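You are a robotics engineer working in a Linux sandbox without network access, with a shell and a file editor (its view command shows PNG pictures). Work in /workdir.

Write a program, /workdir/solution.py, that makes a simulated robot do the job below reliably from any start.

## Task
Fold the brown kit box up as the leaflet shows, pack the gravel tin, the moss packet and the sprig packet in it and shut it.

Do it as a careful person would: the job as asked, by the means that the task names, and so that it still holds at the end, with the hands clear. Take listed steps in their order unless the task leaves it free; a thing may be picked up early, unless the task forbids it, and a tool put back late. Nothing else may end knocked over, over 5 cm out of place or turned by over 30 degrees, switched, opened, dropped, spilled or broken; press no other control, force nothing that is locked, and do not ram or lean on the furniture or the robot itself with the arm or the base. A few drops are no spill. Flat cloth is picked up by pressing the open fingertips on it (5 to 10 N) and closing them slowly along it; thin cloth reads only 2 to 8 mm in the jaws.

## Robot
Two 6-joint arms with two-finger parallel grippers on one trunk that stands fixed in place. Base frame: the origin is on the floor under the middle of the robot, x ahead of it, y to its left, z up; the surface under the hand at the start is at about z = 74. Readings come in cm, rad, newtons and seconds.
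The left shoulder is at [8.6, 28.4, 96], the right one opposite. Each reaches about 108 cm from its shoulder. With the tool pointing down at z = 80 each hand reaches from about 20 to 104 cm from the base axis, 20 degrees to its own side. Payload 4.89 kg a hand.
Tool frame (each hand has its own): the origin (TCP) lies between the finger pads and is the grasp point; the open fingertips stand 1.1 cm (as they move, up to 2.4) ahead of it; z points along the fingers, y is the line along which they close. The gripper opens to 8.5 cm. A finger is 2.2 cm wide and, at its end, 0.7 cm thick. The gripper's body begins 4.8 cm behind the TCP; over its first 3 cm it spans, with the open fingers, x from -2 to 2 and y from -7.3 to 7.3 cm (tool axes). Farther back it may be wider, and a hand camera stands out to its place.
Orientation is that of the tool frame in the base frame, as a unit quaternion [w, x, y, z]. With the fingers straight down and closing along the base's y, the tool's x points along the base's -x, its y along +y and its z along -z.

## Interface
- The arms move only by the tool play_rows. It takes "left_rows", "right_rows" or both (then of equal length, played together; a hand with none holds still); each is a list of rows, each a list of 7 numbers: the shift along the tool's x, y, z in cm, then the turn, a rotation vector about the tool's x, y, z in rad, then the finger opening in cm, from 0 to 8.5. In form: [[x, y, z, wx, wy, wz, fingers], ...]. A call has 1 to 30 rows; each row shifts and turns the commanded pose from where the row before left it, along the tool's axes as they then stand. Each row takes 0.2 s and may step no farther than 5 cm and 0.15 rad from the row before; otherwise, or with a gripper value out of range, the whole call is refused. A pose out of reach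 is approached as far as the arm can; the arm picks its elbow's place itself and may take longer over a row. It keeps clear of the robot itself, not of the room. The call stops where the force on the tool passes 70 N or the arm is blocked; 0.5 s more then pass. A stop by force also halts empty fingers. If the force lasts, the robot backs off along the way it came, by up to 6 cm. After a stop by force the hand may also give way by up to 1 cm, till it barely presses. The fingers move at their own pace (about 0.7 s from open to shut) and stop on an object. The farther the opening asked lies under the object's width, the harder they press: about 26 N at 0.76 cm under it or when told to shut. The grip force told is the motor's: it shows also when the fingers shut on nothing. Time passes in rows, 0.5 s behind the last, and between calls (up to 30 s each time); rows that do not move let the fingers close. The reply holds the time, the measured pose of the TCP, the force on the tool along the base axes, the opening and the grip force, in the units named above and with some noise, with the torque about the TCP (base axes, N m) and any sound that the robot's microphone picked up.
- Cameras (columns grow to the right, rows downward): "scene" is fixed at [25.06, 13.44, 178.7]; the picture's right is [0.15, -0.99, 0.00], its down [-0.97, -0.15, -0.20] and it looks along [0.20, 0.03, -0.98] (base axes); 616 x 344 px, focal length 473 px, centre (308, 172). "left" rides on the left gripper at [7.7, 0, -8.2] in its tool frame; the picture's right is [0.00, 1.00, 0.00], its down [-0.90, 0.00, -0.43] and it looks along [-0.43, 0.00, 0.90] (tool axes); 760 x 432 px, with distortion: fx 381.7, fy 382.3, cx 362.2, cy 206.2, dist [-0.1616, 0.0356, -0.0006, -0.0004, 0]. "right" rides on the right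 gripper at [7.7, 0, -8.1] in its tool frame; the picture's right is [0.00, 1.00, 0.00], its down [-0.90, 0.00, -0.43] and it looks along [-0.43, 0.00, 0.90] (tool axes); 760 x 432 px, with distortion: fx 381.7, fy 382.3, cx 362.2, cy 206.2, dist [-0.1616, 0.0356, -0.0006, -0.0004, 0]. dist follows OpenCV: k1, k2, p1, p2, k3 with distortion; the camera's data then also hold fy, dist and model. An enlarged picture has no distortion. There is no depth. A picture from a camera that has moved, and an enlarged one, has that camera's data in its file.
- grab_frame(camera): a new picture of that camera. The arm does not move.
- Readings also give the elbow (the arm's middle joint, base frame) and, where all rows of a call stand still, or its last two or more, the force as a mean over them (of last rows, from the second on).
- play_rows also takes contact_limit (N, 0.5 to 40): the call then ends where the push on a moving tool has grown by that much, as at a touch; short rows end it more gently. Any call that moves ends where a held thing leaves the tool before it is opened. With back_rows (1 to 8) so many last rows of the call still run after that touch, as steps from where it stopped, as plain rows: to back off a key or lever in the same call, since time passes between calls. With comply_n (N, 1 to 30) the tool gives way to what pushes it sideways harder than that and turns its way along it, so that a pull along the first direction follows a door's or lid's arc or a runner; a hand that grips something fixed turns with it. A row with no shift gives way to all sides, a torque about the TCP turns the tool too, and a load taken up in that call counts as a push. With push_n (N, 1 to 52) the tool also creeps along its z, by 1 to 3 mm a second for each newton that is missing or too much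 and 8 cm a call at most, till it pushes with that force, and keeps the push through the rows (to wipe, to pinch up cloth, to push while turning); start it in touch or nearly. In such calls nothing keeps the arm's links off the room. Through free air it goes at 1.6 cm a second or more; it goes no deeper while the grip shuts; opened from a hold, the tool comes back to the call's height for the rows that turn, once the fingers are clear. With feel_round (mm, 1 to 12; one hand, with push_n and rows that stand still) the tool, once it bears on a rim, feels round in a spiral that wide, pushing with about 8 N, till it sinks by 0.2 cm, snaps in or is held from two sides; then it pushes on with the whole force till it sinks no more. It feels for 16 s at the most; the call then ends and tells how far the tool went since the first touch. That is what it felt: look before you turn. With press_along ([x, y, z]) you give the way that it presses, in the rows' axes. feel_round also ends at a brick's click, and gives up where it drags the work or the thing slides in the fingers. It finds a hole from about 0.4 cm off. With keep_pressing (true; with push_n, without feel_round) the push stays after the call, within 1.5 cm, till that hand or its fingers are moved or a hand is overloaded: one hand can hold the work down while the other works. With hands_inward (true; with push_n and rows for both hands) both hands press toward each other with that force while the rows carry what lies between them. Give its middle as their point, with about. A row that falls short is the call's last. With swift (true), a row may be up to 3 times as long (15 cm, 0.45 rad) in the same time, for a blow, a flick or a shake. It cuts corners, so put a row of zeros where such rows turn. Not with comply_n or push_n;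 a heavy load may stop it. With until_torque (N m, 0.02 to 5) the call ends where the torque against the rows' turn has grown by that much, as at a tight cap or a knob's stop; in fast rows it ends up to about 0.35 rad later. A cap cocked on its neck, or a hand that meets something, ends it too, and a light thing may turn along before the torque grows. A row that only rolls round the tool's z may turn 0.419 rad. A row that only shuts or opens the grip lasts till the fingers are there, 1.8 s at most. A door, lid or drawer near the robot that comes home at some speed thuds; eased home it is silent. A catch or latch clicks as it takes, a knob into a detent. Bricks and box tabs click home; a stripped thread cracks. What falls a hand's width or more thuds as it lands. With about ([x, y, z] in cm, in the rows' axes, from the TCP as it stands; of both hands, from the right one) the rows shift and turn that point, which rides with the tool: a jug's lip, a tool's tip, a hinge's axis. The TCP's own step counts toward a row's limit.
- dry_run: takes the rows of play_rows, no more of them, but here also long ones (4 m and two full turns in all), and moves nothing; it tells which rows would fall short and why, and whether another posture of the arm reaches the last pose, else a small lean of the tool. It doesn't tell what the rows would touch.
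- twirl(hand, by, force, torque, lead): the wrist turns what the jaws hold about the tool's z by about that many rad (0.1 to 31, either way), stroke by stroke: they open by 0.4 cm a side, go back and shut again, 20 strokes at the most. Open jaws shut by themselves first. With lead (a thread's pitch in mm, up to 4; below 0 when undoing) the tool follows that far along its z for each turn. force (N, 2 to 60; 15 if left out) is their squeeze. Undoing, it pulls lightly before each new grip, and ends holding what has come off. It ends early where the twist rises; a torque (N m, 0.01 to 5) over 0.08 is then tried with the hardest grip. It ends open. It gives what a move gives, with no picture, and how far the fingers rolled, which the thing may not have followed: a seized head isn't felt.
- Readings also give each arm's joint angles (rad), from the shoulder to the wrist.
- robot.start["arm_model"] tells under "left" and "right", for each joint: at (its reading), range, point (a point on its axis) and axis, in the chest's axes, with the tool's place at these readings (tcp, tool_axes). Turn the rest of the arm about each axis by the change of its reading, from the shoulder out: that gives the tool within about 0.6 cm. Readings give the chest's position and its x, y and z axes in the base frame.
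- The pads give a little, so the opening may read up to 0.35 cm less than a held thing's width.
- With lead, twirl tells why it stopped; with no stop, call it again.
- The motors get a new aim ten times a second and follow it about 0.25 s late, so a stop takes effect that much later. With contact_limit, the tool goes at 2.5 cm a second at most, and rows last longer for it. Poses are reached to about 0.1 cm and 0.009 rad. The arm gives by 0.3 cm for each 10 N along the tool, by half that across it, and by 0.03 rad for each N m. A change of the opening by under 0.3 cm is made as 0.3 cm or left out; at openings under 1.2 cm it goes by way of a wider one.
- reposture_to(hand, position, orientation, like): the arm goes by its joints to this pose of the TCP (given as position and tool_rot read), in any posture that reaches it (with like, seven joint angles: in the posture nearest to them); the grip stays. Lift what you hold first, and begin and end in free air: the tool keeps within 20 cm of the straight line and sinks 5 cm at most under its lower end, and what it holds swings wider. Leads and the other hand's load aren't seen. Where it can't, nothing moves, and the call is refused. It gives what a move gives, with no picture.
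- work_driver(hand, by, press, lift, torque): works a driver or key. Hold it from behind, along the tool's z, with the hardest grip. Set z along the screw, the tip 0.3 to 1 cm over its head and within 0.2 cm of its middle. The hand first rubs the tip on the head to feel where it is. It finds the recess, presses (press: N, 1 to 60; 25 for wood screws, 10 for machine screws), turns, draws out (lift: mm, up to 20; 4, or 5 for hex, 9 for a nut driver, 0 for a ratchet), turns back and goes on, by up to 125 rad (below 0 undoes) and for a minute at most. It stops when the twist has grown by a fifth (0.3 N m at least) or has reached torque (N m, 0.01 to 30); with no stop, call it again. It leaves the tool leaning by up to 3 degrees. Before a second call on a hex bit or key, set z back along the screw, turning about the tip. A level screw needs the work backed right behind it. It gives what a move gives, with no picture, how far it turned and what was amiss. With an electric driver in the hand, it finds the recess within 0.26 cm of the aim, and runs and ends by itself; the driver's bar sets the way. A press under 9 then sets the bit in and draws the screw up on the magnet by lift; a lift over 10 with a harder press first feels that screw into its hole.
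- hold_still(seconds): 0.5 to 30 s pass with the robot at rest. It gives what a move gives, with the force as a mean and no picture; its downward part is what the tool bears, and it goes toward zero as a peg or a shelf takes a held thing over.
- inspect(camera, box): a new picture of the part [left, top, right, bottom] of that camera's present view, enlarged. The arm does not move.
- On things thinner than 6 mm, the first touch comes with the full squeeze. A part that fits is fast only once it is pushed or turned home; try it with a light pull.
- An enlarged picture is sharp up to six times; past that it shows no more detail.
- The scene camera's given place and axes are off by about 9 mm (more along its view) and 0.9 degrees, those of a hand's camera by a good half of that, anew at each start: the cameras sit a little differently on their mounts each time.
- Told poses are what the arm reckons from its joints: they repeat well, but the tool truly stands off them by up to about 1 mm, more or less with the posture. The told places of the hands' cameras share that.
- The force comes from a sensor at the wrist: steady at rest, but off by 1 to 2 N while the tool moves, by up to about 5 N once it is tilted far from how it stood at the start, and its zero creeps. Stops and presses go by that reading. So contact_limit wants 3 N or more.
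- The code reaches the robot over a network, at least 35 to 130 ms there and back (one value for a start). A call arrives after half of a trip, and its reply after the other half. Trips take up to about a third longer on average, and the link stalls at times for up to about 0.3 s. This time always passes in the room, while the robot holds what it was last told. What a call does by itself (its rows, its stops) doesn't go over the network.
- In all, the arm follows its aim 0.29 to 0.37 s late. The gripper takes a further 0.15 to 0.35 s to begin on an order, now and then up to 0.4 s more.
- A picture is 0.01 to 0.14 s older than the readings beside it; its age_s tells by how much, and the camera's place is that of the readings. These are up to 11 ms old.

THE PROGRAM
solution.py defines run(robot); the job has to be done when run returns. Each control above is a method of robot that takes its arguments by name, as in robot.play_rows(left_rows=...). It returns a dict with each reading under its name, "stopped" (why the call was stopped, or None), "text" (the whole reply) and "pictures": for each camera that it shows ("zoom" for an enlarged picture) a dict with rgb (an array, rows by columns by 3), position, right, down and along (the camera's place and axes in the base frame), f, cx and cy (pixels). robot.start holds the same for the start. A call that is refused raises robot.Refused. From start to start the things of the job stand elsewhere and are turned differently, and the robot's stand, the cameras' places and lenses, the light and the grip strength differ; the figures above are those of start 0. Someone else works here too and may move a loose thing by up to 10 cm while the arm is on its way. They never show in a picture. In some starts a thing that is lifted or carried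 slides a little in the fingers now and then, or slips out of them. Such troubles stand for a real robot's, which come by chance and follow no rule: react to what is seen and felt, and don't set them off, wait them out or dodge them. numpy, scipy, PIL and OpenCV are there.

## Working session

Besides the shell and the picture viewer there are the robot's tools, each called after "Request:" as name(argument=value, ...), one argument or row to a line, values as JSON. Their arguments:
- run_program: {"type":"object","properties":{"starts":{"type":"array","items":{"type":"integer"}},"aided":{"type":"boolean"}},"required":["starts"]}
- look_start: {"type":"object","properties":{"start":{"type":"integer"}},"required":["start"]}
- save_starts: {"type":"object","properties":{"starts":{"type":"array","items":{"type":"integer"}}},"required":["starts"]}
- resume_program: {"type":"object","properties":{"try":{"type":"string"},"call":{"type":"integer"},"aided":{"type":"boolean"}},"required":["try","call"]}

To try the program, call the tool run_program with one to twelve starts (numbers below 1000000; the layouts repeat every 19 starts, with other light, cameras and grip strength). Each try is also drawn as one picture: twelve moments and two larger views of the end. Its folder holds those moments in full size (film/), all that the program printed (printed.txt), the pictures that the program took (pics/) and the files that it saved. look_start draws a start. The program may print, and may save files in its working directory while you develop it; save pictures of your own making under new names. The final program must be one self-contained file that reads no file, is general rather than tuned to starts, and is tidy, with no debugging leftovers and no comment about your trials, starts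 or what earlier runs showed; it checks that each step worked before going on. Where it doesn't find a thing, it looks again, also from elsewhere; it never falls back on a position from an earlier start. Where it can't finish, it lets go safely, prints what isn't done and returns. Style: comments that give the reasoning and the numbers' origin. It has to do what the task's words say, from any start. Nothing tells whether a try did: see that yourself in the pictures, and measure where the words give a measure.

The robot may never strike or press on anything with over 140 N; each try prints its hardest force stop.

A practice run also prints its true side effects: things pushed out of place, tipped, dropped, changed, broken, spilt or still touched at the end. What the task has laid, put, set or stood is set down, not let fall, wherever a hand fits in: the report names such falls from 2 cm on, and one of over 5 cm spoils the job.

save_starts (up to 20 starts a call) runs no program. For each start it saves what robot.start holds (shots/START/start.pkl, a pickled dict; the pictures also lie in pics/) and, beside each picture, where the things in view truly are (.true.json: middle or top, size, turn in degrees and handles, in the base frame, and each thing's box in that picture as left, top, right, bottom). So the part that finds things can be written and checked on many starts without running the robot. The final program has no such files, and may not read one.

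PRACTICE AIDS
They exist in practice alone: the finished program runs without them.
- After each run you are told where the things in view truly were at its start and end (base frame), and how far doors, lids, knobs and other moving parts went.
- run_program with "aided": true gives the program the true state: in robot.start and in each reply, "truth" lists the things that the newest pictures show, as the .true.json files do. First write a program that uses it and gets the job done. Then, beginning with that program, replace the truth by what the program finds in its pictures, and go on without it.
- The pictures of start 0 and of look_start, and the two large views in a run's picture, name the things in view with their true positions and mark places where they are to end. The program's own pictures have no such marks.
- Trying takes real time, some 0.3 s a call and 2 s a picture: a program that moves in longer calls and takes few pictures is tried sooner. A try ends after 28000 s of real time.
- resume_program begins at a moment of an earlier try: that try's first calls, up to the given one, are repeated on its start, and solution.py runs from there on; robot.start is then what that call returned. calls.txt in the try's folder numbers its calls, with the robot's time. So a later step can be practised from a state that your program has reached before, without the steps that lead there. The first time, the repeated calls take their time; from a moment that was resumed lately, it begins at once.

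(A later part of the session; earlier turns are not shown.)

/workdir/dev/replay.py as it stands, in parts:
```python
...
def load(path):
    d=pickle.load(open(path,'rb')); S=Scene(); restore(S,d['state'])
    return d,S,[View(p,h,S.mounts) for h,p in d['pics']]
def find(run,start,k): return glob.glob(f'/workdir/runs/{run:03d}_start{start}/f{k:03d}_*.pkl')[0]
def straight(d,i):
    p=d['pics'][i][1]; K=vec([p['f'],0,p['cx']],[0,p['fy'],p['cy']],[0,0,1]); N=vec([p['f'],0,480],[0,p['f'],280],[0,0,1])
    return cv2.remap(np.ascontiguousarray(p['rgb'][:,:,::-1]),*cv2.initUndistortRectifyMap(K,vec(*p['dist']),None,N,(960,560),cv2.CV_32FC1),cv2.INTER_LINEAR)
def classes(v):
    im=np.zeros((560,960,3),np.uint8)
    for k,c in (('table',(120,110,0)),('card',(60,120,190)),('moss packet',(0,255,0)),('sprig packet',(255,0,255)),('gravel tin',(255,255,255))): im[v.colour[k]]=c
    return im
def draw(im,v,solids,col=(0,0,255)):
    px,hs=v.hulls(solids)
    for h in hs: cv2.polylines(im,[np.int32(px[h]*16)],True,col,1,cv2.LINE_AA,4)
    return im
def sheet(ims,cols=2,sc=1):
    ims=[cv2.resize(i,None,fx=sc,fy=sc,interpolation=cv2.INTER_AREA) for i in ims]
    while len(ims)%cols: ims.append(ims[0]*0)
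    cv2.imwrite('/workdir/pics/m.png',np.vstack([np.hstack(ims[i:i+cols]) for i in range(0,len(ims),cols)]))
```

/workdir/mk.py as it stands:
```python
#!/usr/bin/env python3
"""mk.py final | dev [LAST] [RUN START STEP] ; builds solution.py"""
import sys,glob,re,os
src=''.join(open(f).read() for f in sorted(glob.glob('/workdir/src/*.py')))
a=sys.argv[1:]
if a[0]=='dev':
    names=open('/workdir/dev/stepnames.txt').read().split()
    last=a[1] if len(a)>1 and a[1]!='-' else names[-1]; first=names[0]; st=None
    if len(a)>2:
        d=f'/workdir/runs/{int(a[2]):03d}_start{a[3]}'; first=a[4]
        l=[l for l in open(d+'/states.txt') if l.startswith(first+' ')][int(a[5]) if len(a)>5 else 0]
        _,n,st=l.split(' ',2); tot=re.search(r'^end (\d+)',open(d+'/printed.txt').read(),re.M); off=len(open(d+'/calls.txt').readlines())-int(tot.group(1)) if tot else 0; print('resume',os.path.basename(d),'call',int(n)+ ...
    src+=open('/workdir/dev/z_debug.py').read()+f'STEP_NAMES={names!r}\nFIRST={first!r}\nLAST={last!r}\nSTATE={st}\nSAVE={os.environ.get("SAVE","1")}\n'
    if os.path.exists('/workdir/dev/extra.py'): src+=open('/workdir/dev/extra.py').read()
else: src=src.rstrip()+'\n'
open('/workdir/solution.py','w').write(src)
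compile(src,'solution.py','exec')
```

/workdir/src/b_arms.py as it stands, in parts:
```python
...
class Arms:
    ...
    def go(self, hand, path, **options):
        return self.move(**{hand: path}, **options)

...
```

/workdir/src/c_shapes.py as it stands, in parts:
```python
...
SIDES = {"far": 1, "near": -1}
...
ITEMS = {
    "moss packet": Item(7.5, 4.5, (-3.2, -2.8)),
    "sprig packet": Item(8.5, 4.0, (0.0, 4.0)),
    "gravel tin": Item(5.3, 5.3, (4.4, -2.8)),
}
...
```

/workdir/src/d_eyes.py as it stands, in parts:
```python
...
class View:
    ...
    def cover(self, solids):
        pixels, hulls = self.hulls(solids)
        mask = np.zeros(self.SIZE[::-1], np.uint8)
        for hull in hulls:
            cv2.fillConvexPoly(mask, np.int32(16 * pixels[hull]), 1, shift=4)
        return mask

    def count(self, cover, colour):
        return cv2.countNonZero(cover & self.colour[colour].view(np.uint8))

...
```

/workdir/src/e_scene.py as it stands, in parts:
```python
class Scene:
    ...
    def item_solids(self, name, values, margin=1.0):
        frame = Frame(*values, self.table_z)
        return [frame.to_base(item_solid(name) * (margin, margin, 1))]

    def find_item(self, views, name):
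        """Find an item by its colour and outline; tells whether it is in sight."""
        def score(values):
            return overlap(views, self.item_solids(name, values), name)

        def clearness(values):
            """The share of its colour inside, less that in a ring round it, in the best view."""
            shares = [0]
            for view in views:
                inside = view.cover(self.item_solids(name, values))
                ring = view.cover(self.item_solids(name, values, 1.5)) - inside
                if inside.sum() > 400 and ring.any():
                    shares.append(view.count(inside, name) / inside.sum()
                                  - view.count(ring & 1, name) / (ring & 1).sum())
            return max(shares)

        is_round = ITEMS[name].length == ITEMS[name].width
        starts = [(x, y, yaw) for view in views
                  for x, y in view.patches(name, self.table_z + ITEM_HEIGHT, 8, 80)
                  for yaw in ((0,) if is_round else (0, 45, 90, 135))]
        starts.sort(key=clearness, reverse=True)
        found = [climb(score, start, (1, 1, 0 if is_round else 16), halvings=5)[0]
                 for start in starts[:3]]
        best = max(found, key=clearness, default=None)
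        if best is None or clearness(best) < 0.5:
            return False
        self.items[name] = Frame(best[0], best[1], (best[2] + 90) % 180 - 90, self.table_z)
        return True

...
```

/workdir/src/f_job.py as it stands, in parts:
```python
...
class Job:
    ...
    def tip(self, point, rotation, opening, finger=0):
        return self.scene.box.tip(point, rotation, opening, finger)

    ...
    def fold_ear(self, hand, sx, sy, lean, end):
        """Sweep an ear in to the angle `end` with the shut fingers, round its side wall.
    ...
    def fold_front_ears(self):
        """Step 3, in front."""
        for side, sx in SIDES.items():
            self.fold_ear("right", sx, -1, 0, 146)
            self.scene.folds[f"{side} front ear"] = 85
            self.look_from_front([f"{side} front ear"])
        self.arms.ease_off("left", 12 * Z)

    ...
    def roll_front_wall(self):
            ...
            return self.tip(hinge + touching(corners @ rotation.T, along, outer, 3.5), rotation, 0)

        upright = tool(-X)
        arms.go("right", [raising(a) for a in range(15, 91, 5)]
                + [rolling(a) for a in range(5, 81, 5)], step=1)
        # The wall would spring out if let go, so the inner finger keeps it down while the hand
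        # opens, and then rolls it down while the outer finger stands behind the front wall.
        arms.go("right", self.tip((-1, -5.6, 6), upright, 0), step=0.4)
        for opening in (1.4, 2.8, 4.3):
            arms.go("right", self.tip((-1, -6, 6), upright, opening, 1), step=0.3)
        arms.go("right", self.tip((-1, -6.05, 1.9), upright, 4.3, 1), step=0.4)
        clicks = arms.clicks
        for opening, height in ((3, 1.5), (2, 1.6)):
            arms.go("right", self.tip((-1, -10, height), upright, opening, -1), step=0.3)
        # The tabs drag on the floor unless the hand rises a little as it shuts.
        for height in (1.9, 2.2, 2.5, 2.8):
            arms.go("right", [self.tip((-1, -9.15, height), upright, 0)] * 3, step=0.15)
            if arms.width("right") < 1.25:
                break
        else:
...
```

```bash
cd /workdir; sed -n '/^trial/,$p' runs/069_start9/log.txt | cut -c1-110 | grep -v "hold$"
```

```text
trial 28 5 11 True 0
  11   800 play l[-9.8  28.13  0.91] w8.52 F[0 0 1]
  12   802 play l[-9.7  28.2   0.45] w8.52 F[0 0 0] STOP touch
  13   804 play l[-8.82 27.94  0.37] w8.56 F[-6  0  8]
  14   805 play l[-8.8  27.94  0.36] w8.56 F[-11   0   6]
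ground 0.07080897789376195 radius 3.8801138239330544 [-13.04  27.97   0.05]
  15   806 play l[-8.69 27.99  0.97] w8.56 F[-11   0  -1] NW=8
  17   808 play l[-8.64 27.98  1.21] w8.56 F[-10   3  -2] NW=11
  19   810 play l[-8.52 27.97  1.57] w8.56 F[-12   2  -2] NW=16
  21   812 play l[-8.42 28.    1.86] w8.56 F[-13   2  -1] NW=20
  23   814 play l[-8.24 27.99  2.17] w8.56 F[-11   2   0] NW=24
  25   816 play l[-8.1  28.    2.57] w8.56 F[-11   2   0] NW=29
  27   818 play l[-7.9  27.99  2.83] w8.56 F[-11   2   0] NW=33
  29   820 play l[-9.75 27.92  2.92] w8.52 F[0 0 1] NW=12
  30   822 play l[ 0.01 41.81 16.  ] w8.52 F[0 0 0]
   #2 fit_box [40.09 -8.08 -0.72] z73.97 err [ 0.01  0.01 -0.05] 
trial 28 5 11 True 0.35
  33   825 play l[-9.75 28.07  0.96] w8.52 F[0 0 0]
  34   827 play l[-9.73 28.09  0.46] w8.52 F[1 0 0] STOP touch
  35   829 play l[-8.7  27.99  0.38] w8.56 F[-6  0  7]
  36   830 play l[-8.68 27.98  0.38] w8.56 F[-9  1  6]
  37   831 play l[-8.67 27.98  0.37] w8.56 F[-11  -1   6]
ground 0.08122851294477584 radius 3.834950437422288 [-12.91  27.98   0.06]
  38   832 play l[-8.48 27.98  1.02] w8.56 F[-11   0   1] NW=20
  40   834 play l[-8.39 27.99  1.27] w8.56 F[-12   1   2] NW=24
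  42   836 play l[-8.23 27.99  1.57] w8.56 F[-13   1   2] NW=28
  44   838 play l[-8.08 27.98  1.86] w8.56 F[-13   1   2] NW=32
  46   840 play l[-7.87 28.02  2.12] w8.56 F[-12  -1   2] NW=37
  48   842 play l[-7.69 28.    2.37] w8.56 F[-11   0   3] NW=40
  50   843 play l[-7.48 28.01  2.59] w8.56 F[-11  -1   4] NW=44
  52   845 play l[-7.19 27.99  2.87] w8.56 F[-9  1  4] NW=49
  54   847 play l[-6.91 27.99  3.07] w8.56 F[-8  1  3] NW=54
  56   849 play l[-6.68 27.99  3.23] w8.56 F[-7  1  4] NW=58
  58   851 play l[-6.39 27.99  3.41] w8.56 F[-6  0  2] NW=62
  60   853 play l[-9.7  27.99  3.71] w8.52 F[0 0 0] NW=32
  61   855 play l[ 0.   41.98 15.9 ] w8.52 F[0 0 0]
   #3 fit_box [40.11 -8.07 -0.87] z73.97 err [-0.03 -0.01  0.09] 
```

```bash
cd /workdir; cat > /tmp/v.py <<'E'
exec(open('dev/replay.py').read())
d,S,V=load(find(67,1,23))
S.find_item(V,'gravel tin'); it=S.items['gravel tin']
sheet([draw(straight(d,0),V[0],S.item_solids('gravel tin',(it.x,it.y,0))),classes(V[0])],2,0.8)
E
python3 /tmp/v.py
```

```text
(no output)
```

View /workdir/pics/m.png

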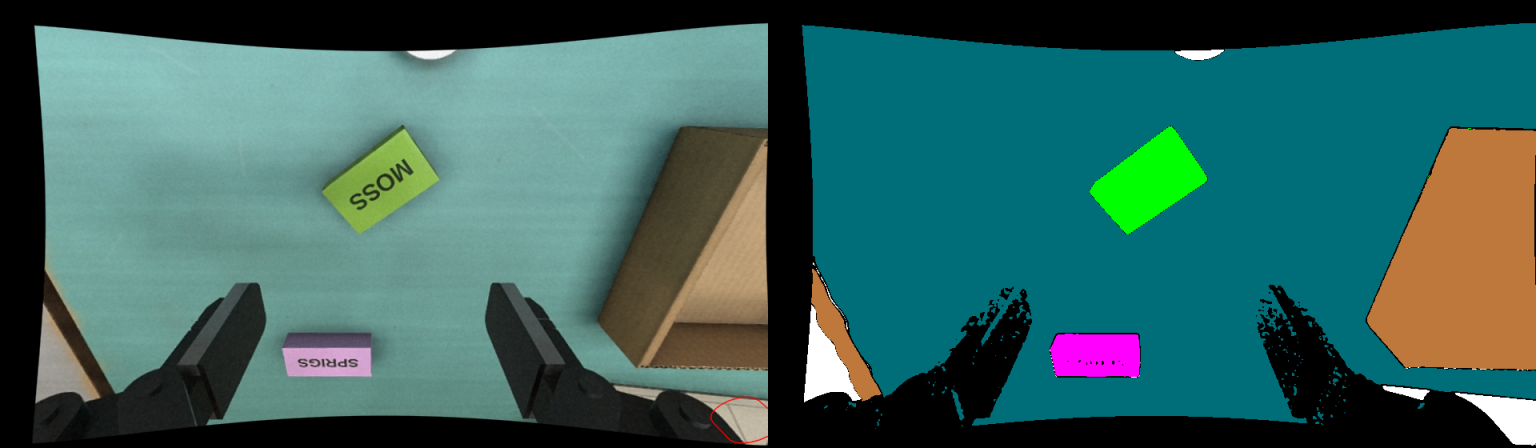

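```bash
cd /workdir; python3 - <<'E'
import re
p='src/e_scene.py'; s=open(p).read()
old=s[s.index('        def clearness(values):'):s.index('        is_round =')]
new='''        def clearness(values):
            """In the best view, the share of its colour inside or of table and card round it.

            The lesser of the two counts, which rules out white scraps of the leaflet.
            """
            shares = [0]
            for view in views:
                inside = view.cover(self.item_solids(name, values))
                ring = view.cover(self.item_solids(name, values, 1.5)) & (1 - inside)
                if inside.sum() > 400 and ring.any():
                    around = sum(view.count(ring, other) for other in view.colour if other != name)
                    shares.append(min(view.count(inside, name) / inside.sum(), around / ring.sum()))
            return max(shares)

'''
s=s.replace(old,new); open(p,'w').write(s)
E
cat > /tmp/v.py <<'E'
exec(open('dev/replay.py').read())
from multiprocessing import Pool
def one(f):
    d,S,V=load(f); name=d['args'][0]; t=d['truth'].get(name); S.items.pop(name,None)
    ok=S.find_item(V,name)
    if not ok: return (f,name,None)
    it=S.items[name]; best=(0,0)
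    for v in V:
        ins=v.cover(S.item_solids(name,(it.x,it.y,it.yaw))); ring=v.cover(S.item_solids(name,(it.x,it.y,it.yaw),1.5))&(1-ins)
        if ins.sum()>400:
            c=(v.count(ins,name)/ins.sum(),sum(v.count(ring,o) for o in v.colour if o!=name)/ring.sum())
            if min(c)>min(best): best=c
    return (f,name,best,np.hypot(it.x-t['centre'][0],it.y-t['centre'][1]) if t else -1)
fs=sorted(glob.glob('runs/0[56]*/f*_find_item.pkl')); print(len(fs))
R=Pool(8).map(one,fs)
for n in ITEMS:
    r=[x for x in R if x[1]==n and x[2]]; a=np.array([(*x[2],x[3]) for x in r]); print(n,len(r),'none',sum(x[1]==n and not x[2] for x in R),np.percentile(a,[0,10,50,100],axis=0).tolist())
for x in R:
    if x[2] and (min(x[2])<0.7 or x[3]>1): print(x[0][5:-14],x[1],np.round(x[2],2),round(x[3],2))
E
nproc; python3 /tmp/v.py
```

```text
2
243
moss packet 31 none 50 [[0.5608174857989627, 0.7400518012714857, 0.007568883328334433], [0.8932584269662921, 0.930641456087648, 0.058502870772497814], [0.966813931983972, 0.9749676305567544, 0.18451716620219677], [0.9826530612244898, 0.9981224489795918, 2.090540305664087]]
sprig packet 62 none 19 [[0.5745718786523706, 0.6604474994739427, 0.019126222779463017], [0.6578928439856543, 0.822693582005201, 0.05554593905151579], [0.9528398647696109, 0.9770494183648214, 0.0969141179920017], [0.9727309317770175, 0.9963155250376822, 0.8930300123875577]]
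gravel tin 32 none 49 [[0.6311816762103072, 0.9251497005988024, 0.051330632818860675], [0.7088621204509021, 0.9431641599848288, 0.1352422061741282], [0.8375439928728036, 0.987855645799655, 0.3356155000292381], [0.9342364855977904, 0.9995131450827653, 2.0031970056496005]]
063_start0/f007 gravel tin [0.71 0.99] 1.21
065_start0/f012 sprig packet [0.66 0.66] 0.09
066_start0/f005 moss packet [0.72 0.74] 2.09
066_start0/f006 sprig packet [0.66 0.93] 0.89
067_start9/f030 gravel tin [0.63 0.99] 2.0
067_start9/f044 sprig packet [0.57 0.8 ] 0.26
067_start9/f050 sprig packet [0.59 0.81] 0.41
067_start9/f053 sprig packet [0.58 0.8 ] 0.38
067_start9/f056 sprig packet [0.6 0.8] 0.41
067_start9/f059 sprig packet [0.59 0.82] 0.42
067_start9/f062 sprig packet [0.59 0.81] 0.41
067_start9/f064 moss packet [0.56 0.74] 0.26
```

```bash
cd /workdir; sed -n '/== pack/,/== draw_tray/p' runs/067_start9/log.txt | grep -vE "hold$|find_item (moss|sprig)" | cut -c1-130 | sed -n '1,200p' | awk 'NR>22' | head -75
```

```text
 215   445 play r[ -3.85 -34.38   0.77] w3.92 F[0 0 0]
 216   446 play r[ -3.89 -34.38   8.5 ] w3.92 F[ 0  0 -1]
 217   450 play r[0.18 4.02 3.81] w3.92 F[-1  0  0]
 218   452 play r[0.2  3.92 0.67] w3.92 F[ 0 -1  0]
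 219   454 play r[0.21 3.92 0.82] w5.00 F[ 0 -1  0]
 220   455 play r[0.2  3.93 9.85] w5.00 F[ 0 -1  0]
 221   457 play r[ 0.14  3.94 13.75] w8.48 F[0 0 0]
   #33 find_item gravel tin [ 58.67 -17.48   0.  ] err [ 1.97 -0.38 77.  ] 
 224   461 play r[ 15.89 -41.13  14.  ] w8.48 F[0 0 0]
   #36 find_item gravel tin [ 56.97 -17.12   0.  ] err [ 0.27 -0.02 77.  ] 
 227   464 play r[ 14.42 -40.62   8.05] w7.80 F[ 0 -1  0]
 229   468 play r[ 14.43 -40.6    0.82] w7.80 F[ 0 -1  1]
 230   471 play r[ 14.43 -40.6    0.19] w5.24 F[ 0 -1  0]
 231   472 play r[ 14.45 -40.6    0.79] w5.24 F[ 0  0 -1]
 232   473 play r[ 14.41 -40.61   8.59] w5.24 F[ 0 -1 -1]
 233   476 play r[ 5.86 -8.06  8.08] w1.72 F[ 1 -1  0] STOP stopped in row 13 (right hand): the held thing left the tool; the comm
 234   478 play r[ 5.87 -7.99  4.77] w0.00 F[0 0 1] STOP touch
 235   480 play r[ 5.86 -7.98  4.83] w3.00 F[0 0 0] off[ 0.38 -1.45 -2.35]
 236   481 play r[ 5.9  -8.   12.82] w3.00 F[0 0 0] off[ 0.37 -1.48 -2.16]
 237   483 play r[ 5.84 -8.01 26.02] w3.00 F[ 0 -1  0] off[ 0.39 -1.46 -2.35]
 238   485 play r[ 14.31 -40.67  14.01] w8.52 F[ 0 -1  0] off[ 0.38 -1.45 -2.34]
 239   486 hold off[ 0.38 -1.45 -2.34]
   #39 find_item gravel tin [ 56.97 -17.12   0.  ] err [  8.27 -26.22  81.  ] 
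 241   488 play r[ 10.32 -40.5   28.03] w8.52 F[ 0 -1  0] off[ 0.38 -1.45 -2.34]
 242   489 hold off[ 0.38 -1.45 -2.34]
   #42 find_item gravel tin [48.77  9.83  0.  ] err [ 0.07  0.73 81.  ] 
 244   491 play r[  7.12 -13.39  14.07] w8.52 F[ 0 -1  0] off[ 0.37 -1.48 -2.16]
 245   492 hold off[ 0.37 -1.48 -2.16]
   #45 find_item gravel tin [48.87  9.03  0.  ] err [ 0.17 -0.07 81.  ] 
 247   494 play r[  7.17 -14.18  13.98] w8.52 F[ 0 -1  0] off[ 0.37 -1.48 -2.16]
 248   495 hold off[ 0.37 -1.48 -2.16]
   #48 find_item gravel tin [49.04  8.99  0.  ] err [ 0.34 -0.11 81.  ] 
 250   497 play r[  7.37 -14.3    8.1 ] w6.64 F[ 0 -1  0] off[ 0.37 -1.48 -2.16]
 251   498 hold off[ 0.37 -1.48 -2.16]
 252   500 play r[  7.38 -14.29   5.44] w6.64 F[ 1 -1  0] off[ 0.39 -1.4  -1.99] STOP touch
 253   502 play r[  7.39 -14.29   5.91] w8.12 F[ 1 -1  0] off[ 0.37 -1.4  -2.16]
 254   503 play r[  7.39 -14.32  13.91] w8.12 F[ 1 -1  0] off[ 0.37 -1.4  -2.16]
 255   505 play r[  7.35 -14.23  26.09] w8.12 F[ 0 -1  0] off[ 0.37 -1.4  -2.16]
 256   507 play r[  7.35 -14.25  13.99] w8.52 F[ 0 -1  1] off[ 0.37 -1.4  -2.16]
 257   508 hold off[ 0.37 -1.4  -2.16]
   #51 find_item gravel tin [49.04  8.95  0.  ] err [ 0.34 -0.15 81.  ] 
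 259   509 play r[  7.36 -14.33  14.03] w8.52 F[0 0 0] off[ 0.37 -1.4  -2.16]
 260   510 hold off[ 0.37 -1.4  -2.16]
   #54 find_item gravel tin [49.03  8.96  0.  ] err [ 0.33 -0.14 81.  ] 
 262   513 play r[  7.38 -14.32   8.  ] w6.64 F[ 0 -1  0] off[ 0.37 -1.4  -2.16]
 263   514 hold off[ 0.37 -1.4  -2.16]
 264   516 play r[  7.36 -14.31   5.44] w6.64 F[1 0 2] off[ 0.37 -1.4  -2.16] STOP touch
 265   517 play r[  7.35 -14.31   5.91] w8.12 F[0 0 0] off[ 0.37 -1.4  -2.16]
 266   519 play r[  7.36 -14.31  13.93] w8.12 F[ 0  0 -1] off[ 0.37 -1.4  -2.16]
 267   520 play r[  7.35 -14.34  26.03] w8.12 F[ 0  0 -1] off[ 0.37 -1.4  -2.16]
 268   523 play r[  7.35 -14.27  13.93] w8.52 F[0 0 0] off[ 0.37 -1.4  -2.16]
 269   524 hold off[ 0.37 -1.4  -2.16]
   #57 find_item gravel tin [48.97  9.02  0.  ] err [ 0.27 -0.08 81.  ] 
 271   525 play r[  7.25 -14.29  13.99] w8.52 F[ 0 -1  0] off[ 0.37 -1.4  -2.16]
 272   526 hold off[ 0.37 -1.4  -2.16]
   #60 find_item gravel tin [48.96  8.95  0.  ] err [ 0.26 -0.15 81.  ] 
 274   528 play r[  7.75 -14.27   8.98] w0.00 F[ 0 -1  0] off[ 0.37 -1.4  -2.16]
 275   529 hold off[ 0.37 -1.4  -2.16]
 276   535 play r[  7.74 -14.26   2.01] w0.00 F[ 0 -1  1] off[ 0.37 -1.4  -2.16] STOP touch
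 277   536 play r[  7.74 -14.26   2.01] w0.00 F[-1 -1  3] off[ 0.37 -1.4  -2.16]
 278   538 play r[ 10.17 -14.38   2.02] w0.00 F[-2 -2  3] off[ 0.37 -1.4  -2.16]
 279   539 play r[ 10.08 -14.37  10.89] w0.00 F[ 0 -1 -1] off[ 0.38 -1.4  -2.2 ]
 280   540 play r[  7.27 -14.34  13.98] w8.52 F[ 0 -1  0] off[ 0.37 -1.4  -2.16]
 281   542 hold off[ 0.37 -1.4  -2.16]
   #63 find_item gravel tin [51.28  9.04  0.  ] err [ 0.48 -0.06 81.  ] 
 283   543 play r[  9.58 -14.35   8.05] w7.84 F[-1 -1  0] off[ 0.37 -1.4  -2.16]
 284   544 hold off[ 0.37 -1.4  -2.16]
 285   548 play r[  9.59 -14.3    0.82] w7.84 F[ 0 -1  1] off[ 0.37 -1.4  -2.16]
 286   550 play r[  9.61 -14.29   0.18] w5.24 F[ 0 -1  0] off[ 0.38 -1.33 -1.76]
 287   551 play r[  9.59 -14.31   0.75] w5.24 F[ 0 -1 -1] off[ 0.38 -1.33 -1.76]
 288   552 play r[  9.58 -14.34   8.49] w5.24 F[ 0  0 -1] off[ 0.38 -1.33 -1.76]
 289   555 play r[ 4.39 -2.77  4.03] w5.24 F[ 0 -1  0] off[ 0.38 -1.33 -1.74]
 290   557 play r[ 4.42 -2.76  1.76] w5.24 F[-1 -1  2] off[ 0.38 -1.33 -1.74] STOP touch
 291   558 play r[ 4.41 -2.76  2.01] w6.40 F[ 0 -1  0] off[ 0.38 -1.33 -1.74]
 292   559 play r[ 4.41 -2.74 11.01] w6.40 F[ 0  0 -1] off[ 0.38 -1.33 -1.74]
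```

```bash
cd /workdir; python3 - <<'E'
p='src/f_job.py'; s=open(p).read()
s=s.replace('''        """Step 3, in front."""
        for side, sx in SIDES.items():
            self.fold_ear("right", sx, -1, 0, 146)
            self.scene.folds[f"{side} front ear"] = 85
''','''        """Step 3, in front."""
        for side, sx in SIDES.items():
            self.fold_ear("right", sx, -1, 0, 146 if sx > 0 else 118)
            self.scene.folds[f"{side} front ear"] = 80 if sx > 0 else 65
''')
s=s.replace('''        arms.go("right", self.tip((-1, -6.05, 1.9), upright, 4.3, 1), step=0.4)
''','''        for z in (5.5,5,4.5,4,3.5,3,2.5): arms.go("right", self.tip((-1, -6.05, z), upright, 4.3, 1), step=0.4) #XX
        arms.go("right", self.tip((-1, -6.05, 1.9), upright, 4.3, 1), step=0.4)
''')
open(p,'w').write(s)
E
SAVE=0 ./mk.py dev roll_front_wall 67 15 fold_front_ears
```

```text
resume 067_start15 call 110 (offset 0 )
```

Request:
resume_program(
  try="067_start15",
  call=110,
  aided=true,
)

```text
start 15: the program ran to its end; ended at 395 s after 80 calls; force stops 0; side effects: none; picture: runs/070_start15/film.png
truly, at the start (base frame, cm): brown kit box middle [49.5, 11.6, 74.1], turned 23.0 degrees; gravel tin middle [44.3, -18.8, 75.0], turned 84.0 degrees; brown kit box inside top [49.4, 11.8, 74.3], turned 23.0 degrees; moss packet middle [61.5, -25.1, 75.0], turned -62.0 degrees; sprig packet middle [71.5, -23.5, 75.0], turned 159.0 degrees; brown kit box right side middle [60.3, 16.3, 74.1], turned to 0.0 degrees (shut 90.0, open 0.0); leaflet middle [86.2, 13.7, 87.3], turned -88.0 degrees; brown kit box right front ear middle [65.2, 5.1, 74.1], turned to -0.0 degrees (shut 90.0, open 0.0); brown kit box right back ear middle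 [55.4, 27.6, 74.1], turned to 0.0 degrees (shut 90.0, open 0.0); brown kit box front wall middle [54.4, 0.3, 74.1], turned to -0.0 degrees (shut 90.0, open 0.0); brown kit box back wall middle [44.6, 23.0, 74.1], turned to -0.0 degrees (shut 90.0, open 0.0); brown kit box wall top middle [55.5, -2.4, 74.1], turned to -0.0 degrees (shut 90.0, open 0.0); brown kit box inner wall middle [56.7, -5.1, 74.1], turned to -0.0 degrees (shut 90.0, open 0.0); brown kit box left front ear middle [43.5, -4.3, 74.1], turned to -0.0 degrees (shut 90.0, open 0.0); brown kit box right lid wing middle [49.6, 38.4, 74.1], turned to 0.0 degrees (shut 90.0, open 0.0); brown kit box left side middle [38.6, 7.0, 74.1], turned to 0.0 degrees (shut 90.0, open 0.0)
truly, at the end (base frame, cm): brown kit box middle [55.5, 22.6, 74.1], turned 2.0 degrees; gravel tin middle [44.3, -18.8, 75.0], turned 84.0 degrees; brown kit box inside top [55.5, 22.8, 74.3], turned 2.0 degrees; moss packet middle [61.5, -25.1, 75.0], turned -62.0 degrees; sprig packet middle [71.5, -23.5, 75.0], turned 159.0 degrees; brown kit box wall top middle [55.9, 13.3, 79.4], turned to 93.5 degrees (shut 90.0, open 0.0); brown kit box right back ear middle [61.3, 32.4, 76.8], turned to 87.1 degrees (shut 90.0, open 0.0); brown kit box inner wall middle [55.9, 13.7, 76.8], turned to 85.8 degrees (shut 90.0, open 0.0); brown kit box front wall middle [55.9, 13.0, 76.8], turned to 89.5 degrees (shut 90.0, open 0.0); brown kit box left front ear middle [49.7, 13.0, 76.8], turned to 89.6 degrees (shut 90.0, open 0.0); brown kit box right side middle [64.7, 23.0, 76.8], turned to 90.4 degrees (shut 90.0, open 0.0); brown kit box right front ear middle [62.1, 13.6, 76.8], turned to 89.6 degrees (shut 90.0, open 0.0); brown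 kit box left side middle [46.4, 22.2, 76.8], turned to 89.7 degrees (shut 90.0, open 0.0); brown kit box back wall middle [55.0, 35.0, 74.2], turned to 0.1 degrees (shut 90.0, open 0.0); brown kit box left back ear middle [48.9, 31.8, 76.8], turned to 88.5 degrees (shut 90.0, open 0.0); brown kit box right lid wing middle [65.3, 47.5, 74.2], turned to 0.2 degrees (shut 90.0, open 0.0)
truly, parts that move: brown kit box right side turns from 90 (shut) to 0 (open) degrees: 0 at the start, 0 to 131.5 on the way, 90.4 at the end; brown kit box right front ear turns from 90 (shut) to 0 (open) degrees: -0 at the start, -0 to 138 on the way, 89.6 at the end; brown kit box right back ear turns from 90 (shut) to 0 (open) degrees: 0 at the start, 0 to 148.9 on the way, 87.1 at the end; brown kit box front wall turns from 90 (shut) to 0 (open) degrees: -0 at the start, -0 to 91.2 on the way, 89.5 at the end; brown kit box back wall turns from 90 (shut) to 0 (open) degrees: -0 at the start, -0.1 to 8.6 on the way, 0.1 at the end; brown kit box wall top turns from 90 (shut) to 0 (open) degrees: -0 at the start, -0 to 93.5 on the way, 93.5 at the end; brown kit box inner wall turns from 90 (shut) to 0 (open) degrees: -0 at the start, -0 to 108.6 on the way, 85.8 at the end; brown kit box left front ear turns from 90 (shut) to 0 (open) degrees: -0 at the start, -0 to 117.5 on the way, 89.6 at the end
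The box is folded, packed and shut.
end 80 calls 395 s sim, 120 s real  NS=90 FS=90 NFE=90 FFE=90 NBE=88 FBE=87 FW=90 WT=94 IW=86
```

```bash
cd /workdir; grep -E "ear=" runs/070_start15/log.txt | cut -c1-130;  sed -n '/== roll_front_wall/,$p' runs/070_start15/log.txt | cut -c1-130 | sed -n '1p;12,42p'
```

```text
   #1 fit_box [55.39 22.5   1.96] z74.00 err [-0.01 -0.12  0.13] far front ear=80/79.8 
   #2 fit_box [55.5  22.52  1.56] z74.00 err [ 0.1  -0.1  -0.27] near front ear=65/65.8 
   #4 fit_box [55.28 22.75  1.7 ] z74.00 err [-0.1   0.07 -0.13] far back ear=89/87.4 
   #5 fit_box [55.4  22.76  1.92] z74.00 err [-0.    0.08  0.09] near back ear=89/88.8 
== roll_front_wall call 40 NS=70 FS=71 NFE=66 FFE=80 NBE=89 FBE=87
  51   336 play l[9.17 2.09 2.4 ] w0.28 F[-2  1  5] FW=10 WT=5 IW=4 BW=0
  52   338 play l[9.2  2.08 2.35] w0.28 F[-4 -1 16]
  53   344 play r[-0.98 -6.89  7.7 ] w0.00 F[ 0 -4  3] NFE=105 FFE=91 FW=91 WT=42 IW=13
  54   346 play r[-0.96 -6.22  6.99] w0.00 F[ 0 -6  4] NS=76 NFE=111 FFE=94 WT=56
  55   347 play r[-0.92 -5.74  6.36] w0.00 F[-1 -5  7] NS=80 NFE=117 FFE=107 WT=67
  56   348 play r[-0.92 -6.61  6.38] w1.40 F[1 1 7] FFE=90 WT=68
  57   350 play r[-0.93 -7.33  6.28] w2.84 F[1 1 4] WT=69
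  58   351 play r[-0.93 -8.07  6.33] w4.36 F[1 1 4] NS=82 NFE=116 IW=11
  59   352 play r[-0.93 -7.99  6.11] w4.40 F[-1  3 10] NS=83 NFE=118 WT=72
  60   353 play r[-0.94 -8.1   5.38] w4.40 F[0 1 6] NS=90 NFE=113 FW=89 WT=84 IW=12
  61   354 play r[-0.93 -7.99  5.15] w4.40 F[ 0  2 12] NS=92 NFE=114 WT=86
  62   355 play r[-0.93 -7.79  5.04] w4.52 F[-3  5 18]
  63   357 play r[-0.91 -7.62  4.91] w4.64 F[-2  9 24] NFE=113 WT=85 IW=15
  64   359 play r[-0.91 -7.56  4.31] w4.56 F[-3 12 22] NFE=108 WT=64 IW=49
  65   360 play r[-0.92 -8.22  2.56] w4.32 F[0 1 2] NS=89 NFE=89 FW=88 WT=81 IW=65
  66   361 play r[-0.97 -8.19  1.96] w4.20 F[-1  1  2] IW=62
  67   363 play r[-0.98 -8.51  1.49] w3.04 F[-1  3  0] WT=86 IW=71
  68   364 play r[-0.98 -8.88  1.55] w2.08 F[ 1  6 -2] FW=89 IW=79
  69   366 play r[-1.   -9.27  1.79] w0.92 F[-3 -2 -3] FS=91 FW=90 WT=72 IW=109
  70   367 play r[-0.91 -9.23  1.92] w1.64 F[0 0 0] IW=106
  71   370 play r[-0.98 -9.3   3.38] w0.96 F[ 1  3 -1] WT=73
  72   375 play r[-0.83 -9.28  2.59] w0.96 F[-7  0 42] WT=81 IW=100 heard: click, click
  73   376 play r[-0.82 -9.29  2.58] w0.96 F[-2  2 20]
  74   379 play r[-0.85 -9.3   2.8 ] w4.04 F[-1  1  0] IW=99
  75   381 play r[-0.99 -9.02  6.29] w0.00 F[-1  0  0]
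  76   386 play r[-0.97 -8.84  5.54] w0.00 F[-7 -2 29] NFE=90 WT=90 IW=90
  77   390 hold WT=93 IW=86
  78   392 play r[-1.03 -8.99  9.96] w0.00 F[-1  0  0]
  79   393 play l[9.2  2.03 1.88] w3.00 F[-1  1  2]
  80   395 play l[9.15 6.58 9.68] w3.00 F[-1  0  2]
```

```bash
cd /workdir; python3 - <<'E'
p='src/f_job.py'; s=open(p).read()
s=s.replace('''            self.fold_ear("right", sx, -1, 0, 146 if sx > 0 else 118)
            self.scene.folds[f"{side} front ear"] = 80 if sx > 0 else 65
''','''            self.fold_ear("right", sx, -1, 0, 146)
            self.scene.folds[f"{side} front ear"] = 80
''')
old=s[s.index('        for opening in (1.4, 2.8, 4.3):'):s.index('        clicks = arms.clicks')]
s=s.replace(old,'''        for y, opening in ((-6, 1.4), (-5.8, 2.8), (-5.3, 4.9)):
            arms.go("right", self.tip((-1, y, 6), upright, opening, 1), step=0.3)
        for y,z in ((-5.3,5.5),(-5.3,5),(-5.35,4.5),(-5.5,4),(-5.7,3.5),(-5.9,3),(-6.05,2.5),(-6.05,1.9)): arms.go("right", self.tip((-1, y, z), upright, 4.9, 1), step=0.4) #XX
''')
open(p,'w').write(s)
E
SAVE=0 ./mk.py dev roll_front_wall 67 15 roll_front_wall; grep roll_front runs/067_start1/states.txt | cut -c1-30
```

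```text
resume 067_start15 call 150 (offset 0 )
roll_front_wall 118 {'mounts':
```

Request:
resume_program(
  try="067_start15",
  call=150,
  aided=true,
)

```text
start 15: the program ran to its end; ended at 456 s after 77 calls; force stops 0; side effects: none; picture: runs/071_start15/film.png
truly, at the start (base frame, cm): brown kit box middle [49.5, 11.6, 74.1], turned 23.0 degrees; gravel tin middle [44.3, -18.8, 75.0], turned 84.0 degrees; brown kit box inside top [49.4, 11.8, 74.3], turned 23.0 degrees; moss packet middle [61.5, -25.1, 75.0], turned -62.0 degrees; sprig packet middle [71.5, -23.5, 75.0], turned 159.0 degrees; brown kit box right side middle [60.3, 16.3, 74.1], turned to 0.0 degrees (shut 90.0, open 0.0); leaflet middle [86.2, 13.7, 87.3], turned -88.0 degrees; brown kit box right front ear middle [65.2, 5.1, 74.1], turned to -0.0 degrees (shut 90.0, open 0.0); brown kit box right back ear middle [55.4, 27.6, 74.1], turned to 0.0 degrees (shut 90.0, open 0.0); brown kit box front wall middle [54.4, 0.3, 74.1], turned to -0.0 degrees (shut 90.0, open 0.0); brown kit box back wall middle [44.6, 23.0, 74.1], turned to -0.0 degrees (shut 90.0, open 0.0); brown kit box wall top middle [55.5, -2.4, 74.1], turned to -0.0 degrees (shut 90.0, open 0.0); brown kit box inner wall middle [56.7, -5.1, 74.1], turned to -0.0 degrees (shut 90.0, open 0.0); brown kit box left front ear middle [43.5, -4.3, 74.1], turned to -0.0 degrees (shut 90.0, open 0.0); brown kit box right lid wing middle [49.6, 38.4, 74.1], turned to 0.0 degrees (shut 90.0, open 0.0); brown kit box left side middle [38.6, 7.0, 74.1], turned to 0.0 degrees (shut 90.0, open 0.0)
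truly, at the end (base frame, cm): brown kit box middle [55.5, 22.5, 74.1], turned 3.0 degrees; gravel tin middle [44.3, -18.8, 75.0], turned 84.0 degrees; brown kit box inside top [55.5, 22.7, 74.3], turned 3.0 degrees; moss packet middle [61.5, -25.1, 75.0], turned -62.0 degrees; sprig packet middle [71.5, -23.5, 75.0], turned 159.0 degrees; brown kit box inner wall middle [56.0, 11.9, 80.0], turned to 67.3 degrees (shut 90.0, open 0.0); brown kit box wall top middle [56.2, 9.5, 78.6], turned to 38.3 degrees (shut 90.0, open 0.0); brown kit box right back ear middle [61.9, 32.3, 77.4], turned to 87.1 degrees (shut 90.0, open 0.0); brown kit box right side middle [65.2, 23.0, 76.7], turned to 77.0 degrees (shut 90.0, open 0.0); brown kit box front wall middle [56.1, 11.2, 76.2], turned to 51.2 degrees (shut 90.0, open 0.0); brown kit box left front ear middle [49.0, 12.4, 77.4], turned to 81.0 degrees (shut 90.0, open 0.0); brown kit box right front ear middle [62.9, 13.0, 77.4], turned to 80.3 degrees (shut 90.0, open 0.0); brown kit box back wall middle [54.9, 34.8, 74.2], turned to 0.0 degrees (shut 90.0, open 0.0); brown kit box left back ear middle [48.1, 31.5, 77.4], turned to 89.6 degrees (shut 90.0, open 0.0); brown kit box right lid wing middle [65.0, 47.5, 74.2], turned to 0.6 degrees (shut 90.0, open 0.0); brown kit box lid middle [54.3, 46.6, 74.2], turned to -0.0 degrees (shut 90.0, open 0.0)
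truly, parts that move: brown kit box right side turns from 90 (shut) to 0 (open) degrees: 0 at the start, 0 to 91 on the way, 77 at the end; brown kit box right front ear turns from 90 (shut) to 0 (open) degrees: -0 at the start, -0 to 137.4 on the way, 80.3 at the end; brown kit box right back ear turns from 90 (shut) to 0 (open) degrees: 0 at the start, 0 to 148.8 on the way, 87.1 at the end; brown kit box front wall turns from 90 (shut) to 0 (open) degrees: -0 at the start, -0 to 91 on the way, 51.2 at the end; brown kit box back wall turns from 90 (shut) to 0 (open) degrees: -0 at the start, -0 to 8.2 on the way, 0 at the end; brown kit box wall top turns from 90 (shut) to 0 (open) degrees: -0 at the start, -0 to 84 on the way, 38.3 at the end; brown kit box inner wall turns from 90 (shut) to 0 (open) degrees: -0 at the start, -0 to 117.6 on the way, 67.3 at the end; brown kit box left front ear turns from 90 (shut) to 0 (open) degrees: -0 at the start, -0 to 137.2 on the way, 81 at the end
Trouble in roll_front_wall: the tabs have not clicked into their slots
Trouble in roll_front_wall: the box is not seen where and as it should be
Trouble in roll_front_wall: the box is not seen where and as it should be
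Not done: roll_front_wall
end 77 calls 456 s sim, 101 s real  NS=76 FS=77 NFE=81 FFE=80 NBE=90 FBE=87 FW=51 WT=38 IW=67
```

```bash
cd /workdir; sed -n '/== roll_front_wall/,$p' runs/071_start15/log.txt | cut -c1-130 | sed -n '1p;14,38p'
```

```text
== roll_front_wall call 0 NS=69 FS=71 NFE=80 FFE=80 NBE=90 FBE=87
  13   343 play r[-1.   -6.93  7.8 ] w0.00 F[ 0 -5  2] NS=71 NFE=104 FFE=91 FW=91 WT=41 IW=13
  14   344 play r[-0.97 -6.19  7.04] w0.00 F[-1 -4  4] NS=74 NFE=112 WT=56
  15   345 play r[-0.99 -5.74  6.42] w0.00 F[-1 -5  6] NS=79 NFE=118 FFE=103 WT=66
  16   347 play r[-0.96 -6.52  6.42] w1.40 F[0 2 7] FFE=90 WT=67
  17   348 play r[-0.98 -7.13  6.31] w2.84 F[1 0 6] NS=81 WT=69
  18   350 play r[-0.95 -7.62  6.33] w5.00 F[0 0 4] IW=11
  19   351 play r[-0.96 -7.59  6.06] w5.04 F[0 2 8] NS=82 NFE=119 WT=72
  20   352 play r[-0.96 -7.6   5.42] w5.04 F[1 1 7] NS=89 NFE=122 WT=81
  21   353 play r[-0.95 -7.54  5.1 ] w5.08 F[ 0  3 10] NS=92 WT=84
  22   354 play r[-0.96 -7.48  5.04] w5.16 F[-2  6 16] IW=12
  23   356 play r[-0.96 -7.51  4.92] w5.28 F[-2 10 23] IW=13
  24   357 play r[-0.92 -7.46  4.83] w5.40 F[-4 15 30] NFE=121 IW=14
  25   359 play r[-0.81 -7.78  4.19] w5.52 F[-1 13 26] NFE=112 FW=86 WT=64 IW=47
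  26   360 play r[-0.84 -7.98  3.44] w5.55 F[-2  7 24] NFE=101 FW=84 WT=30 IW=94
  27   362 play r[-0.79 -7.98  3.24] w5.36 F[ 1  9 24] NFE=99 FW=85 WT=20 IW=106
  28   364 play r[-0.81 -8.16  3.26] w5.00 F[ 3 19 20] NFE=95 IW=112
  29   365 play r[-1.01 -9.2   1.88] w0.92 F[ 0 -2  1] NS=88 NFE=90 FW=90 WT=64 IW=116 STOP stopped in row 5 (right hand): the hel
  30   366 play r[-1.02 -9.19  1.88] w0.92 F[2 0 0]
  31   368 play r[-1.04 -9.13  1.96] w1.64 F[1 2 0] IW=109
  32   371 play r[-1.02 -9.29  3.32] w0.92 F[-1  2 -1] WT=62 IW=118
  33   376 play r[-0.89 -9.31  2.66] w0.92 F[-7 -1 43] WT=67 IW=113
  34   376 play r[-0.89 -9.31  2.66] w0.92 F[-4 -2 21] WT=68
  35   379 play r[-0.87 -9.23  2.73] w1.64 F[0 2 0] FW=89 WT=66 IW=105
  36   382 play r[-1.05 -9.34  3.43] w0.92 F[-1  2 -1] FW=90 WT=63 IW=116
  37   387 play r[-0.92 -9.35  2.72] w0.92 F[-8 -1 43] WT=67 IW=112
```

```bash
cd /workdir; python3 - <<'E'
p='src/f_job.py'; s=open(p).read()
old=s[s.index('        for y, opening in ((-6, 1.4)'):s.index('        clicks = arms.clicks')]
s=s.replace(old,'''        for opening in (1.4, 2.8, 4.3):
            arms.go("right", self.tip((-1, -6, 6), upright, opening, 1), step=0.3)
        for z in (5,6.2)*4+(5,4.5,4,3.5,3,2.5,1.9): arms.go("right", self.tip((-1, -6.05, z), upright, 4.3, 1), step=0.4) #XX
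''')
open(p,'w').write(s)
E
SAVE=0 ./mk.py dev roll_front_wall 67 15 roll_front_wall
```

```text
resume 067_start15 call 150 (offset 0 )
```

Request:
resume_program(
  try="067_start15",
  call=150,
  aided=true,
)

```text
start 15: the program ran to its end; ended at 403 s after 47 calls; force stops 0; side effects: none; picture: runs/072_start15/film.png
truly, at the start (base frame, cm): brown kit box middle [49.5, 11.6, 74.1], turned 23.0 degrees; gravel tin middle [44.3, -18.8, 75.0], turned 84.0 degrees; brown kit box inside top [49.4, 11.8, 74.3], turned 23.0 degrees; moss packet middle [61.5, -25.1, 75.0], turned -62.0 degrees; sprig packet middle [71.5, -23.5, 75.0], turned 159.0 degrees; brown kit box right side middle [60.3, 16.3, 74.1], turned to 0.0 degrees (shut 90.0, open 0.0); leaflet middle [86.2, 13.7, 87.3], turned -88.0 degrees; brown kit box right front ear middle [65.2, 5.1, 74.1], turned to -0.0 degrees (shut 90.0, open 0.0); brown kit box right back ear middle [55.4, 27.6, 74.1], turned to 0.0 degrees (shut 90.0, open 0.0); brown kit box front wall middle [54.4, 0.3, 74.1], turned to -0.0 degrees (shut 90.0, open 0.0); brown kit box back wall middle [44.6, 23.0, 74.1], turned to -0.0 degrees (shut 90.0, open 0.0); brown kit box wall top middle [55.5, -2.4, 74.1], turned to -0.0 degrees (shut 90.0, open 0.0); brown kit box inner wall middle [56.7, -5.1, 74.1], turned to -0.0 degrees (shut 90.0, open 0.0); brown kit box left front ear middle [43.5, -4.3, 74.1], turned to -0.0 degrees (shut 90.0, open 0.0); brown kit box right lid wing middle [49.6, 38.4, 74.1], turned to 0.0 degrees (shut 90.0, open 0.0); brown kit box left side middle [38.6, 7.0, 74.1], turned to 0.0 degrees (shut 90.0, open 0.0)
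truly, at the end (base frame, cm): brown kit box middle [55.4, 22.6, 74.1], turned 2.0 degrees; gravel tin middle [44.3, -18.8, 75.0], turned 84.0 degrees; brown kit box inside top [55.4, 22.8, 74.3], turned 2.0 degrees; moss packet middle [61.5, -25.1, 75.0], turned -62.0 degrees; sprig packet middle [71.5, -23.5, 75.0], turned 159.0 degrees; brown kit box wall top middle [55.7, 13.3, 79.4], turned to 94.0 degrees (shut 90.0, open 0.0); brown kit box right back ear middle [61.3, 32.3, 76.8], turned to 87.1 degrees (shut 90.0, open 0.0); brown kit box front wall middle [55.7, 12.9, 76.8], turned to 89.5 degrees (shut 90.0, open 0.0); brown kit box inner wall middle [55.7, 13.7, 76.8], turned to 85.2 degrees (shut 90.0, open 0.0); brown kit box left front ear middle [49.5, 13.1, 76.8], turned to 89.6 degrees (shut 90.0, open 0.0); brown kit box right side middle [64.5, 22.9, 76.8], turned to 89.8 degrees (shut 90.0, open 0.0); brown kit box right front ear middle [61.9, 13.5, 76.8], turned to 89.6 degrees (shut 90.0, open 0.0); brown kit box back wall middle [54.9, 34.9, 74.2], turned to 0.1 degrees (shut 90.0, open 0.0); brown kit box left side middle [46.2, 22.3, 76.8], turned to 89.7 degrees (shut 90.0, open 0.0); brown kit box left back ear middle [48.8, 31.7, 76.8], turned to 89.6 degrees (shut 90.0, open 0.0); brown kit box right lid wing middle [65.3, 47.5, 74.2], turned to 0.2 degrees (shut 90.0, open 0.0)
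truly, parts that move: brown kit box right side turns from 90 (shut) to 0 (open) degrees: 0 at the start, 0 to 90.3 on the way, 89.8 at the end; brown kit box right front ear turns from 90 (shut) to 0 (open) degrees: -0 at the start, -0 to 104.4 on the way, 89.6 at the end; brown kit box right back ear turns from 90 (shut) to 0 (open) degrees: 0 at the start, 0 to 87.3 on the way, 87.1 at the end; brown kit box front wall turns from 90 (shut) to 0 (open) degrees: -0 at the start, -0 to 91.1 on the way, 89.5 at the end; brown kit box back wall turns from 90 (shut) to 0 (open) degrees: -0 at the start, -0 to 8.6 on the way, 0.1 at the end; brown kit box wall top turns from 90 (shut) to 0 (open) degrees: -0 at the start, -0 to 97.5 on the way, 94 at the end; brown kit box inner wall turns from 90 (shut) to 0 (open) degrees: -0 at the start, -0 to 108.7 on the way, 85.2 at the end; brown kit box left front ear turns from 90 (shut) to 0 (open) degrees: -0 at the start, -0 to 121.5 on the way, 89.6 at the end
The box is folded, packed and shut.
end 47 calls 403 s sim, 69 s real  NS=90 FS=90 NFE=90 FFE=90 NBE=90 FBE=87 FW=90 WT=94 IW=85
```

```bash
cd /workdir; sed -n '/== roll_front_wall/,$p' runs/072_start15/log.txt | cut -c1-130 | sed -n '19,42p'
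```

```text
  18   350 play r[-0.84 -8.02  6.35] w4.40 F[1 2 4] WT=70 IW=11
  19   351 play r[-0.84 -8.04  5.51] w4.40 F[-1  2  7] NS=89 NFE=122 FW=89 WT=82
  20   353 play r[-0.85 -8.21  6.34] w4.36 F[1 0 1] NS=84 NFE=107 FW=88 WT=76 IW=8
  21   354 play r[-0.85 -8.08  5.36] w4.40 F[1 2 5] NS=90 WT=86 IW=11
  22   356 play r[-0.85 -8.19  6.26] w4.36 F[ 1 -1  0] NS=86 NFE=99 WT=78 IW=7
  23   357 play r[-0.86 -8.07  5.29] w4.36 F[-1  1  4] NS=89 WT=87 IW=11
  24   359 play r[-0.87 -8.19  6.31] w4.32 F[ 0 -1  1] NS=86 NFE=94 WT=78 IW=7
  25   360 play r[-0.85 -8.13  5.2 ] w4.36 F[-1  0  4] NS=89 WT=89 IW=11
  26   362 play r[-0.91 -8.19  6.33] w4.32 F[ 0 -1  0] NS=87 NFE=92 WT=78 IW=6
  27   363 play r[-0.89 -8.15  5.23] w4.36 F[-1  1  3] NS=89 WT=90 IW=10
  28   364 play r[-0.88 -8.1   4.75] w4.36 F[-1  1  4] NS=90 WT=96
  29   365 play r[-0.89 -8.13  4.31] w4.40 F[-2  0  6] IW=16
  30   366 play r[-0.9  -8.09  3.84] w4.40 F[-2  0  6] IW=24
  31   367 play r[-0.86 -8.06  3.38] w4.44 F[-2  1  5] WT=97 IW=32
  32   368 play r[-0.86 -8.09  2.73] w4.40 F[0 1 3] NFE=90 IW=38
  33   370 play r[-0.82 -8.11  2.15] w4.36 F[0 1 4] IW=42
  34   371 play r[-0.85 -8.4   1.53] w3.04 F[1 4 0] FW=89 IW=57
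  35   372 play r[-0.85 -8.71  1.55] w2.32 F[ 2  8 -1] IW=64
  36   374 play r[-0.92 -9.18  1.85] w0.92 F[ 0 -2 -4] NS=88 FW=90 WT=71 IW=109 tilt1
  37   375 play r[-0.88 -9.11  1.89] w1.64 F[-1  1  0] WT=78 IW=101
  38   378 play r[-0.9  -9.25  3.47] w0.96 F[ 0  3 -1] WT=79
  39   383 play r[-0.7  -9.25  2.69] w0.96 F[-7  0 43] WT=85 IW=95 heard: click, click
  40   384 play r[-0.69 -9.27  2.68] w0.96 F[-1  2 19]
  41   387 play r[-0.71 -9.27  2.9 ] w4.04 F[-1  0  0] IW=94
```

```bash
cd /workdir
ls pics | head -30; ls runs/001*/pics runs/002*/pics 2>/dev/null | head -30
```

```text
all0.png
all1.png
blank.png
leaf.png
leafz.png
m.png
runs/002_start0/pics:
000_left.json
000_left.png
000_right.json
000_right.png
000_scene.json
000_scene.png
002_left.json
002_left.png
003_zoom.json
003_zoom.png
004_zoom.json
004_zoom.png
005_zoom.json
005_zoom.png
006_zoom.json
006_zoom.png
008_left.json
008_left.png
010_left.json
010_left.png
```

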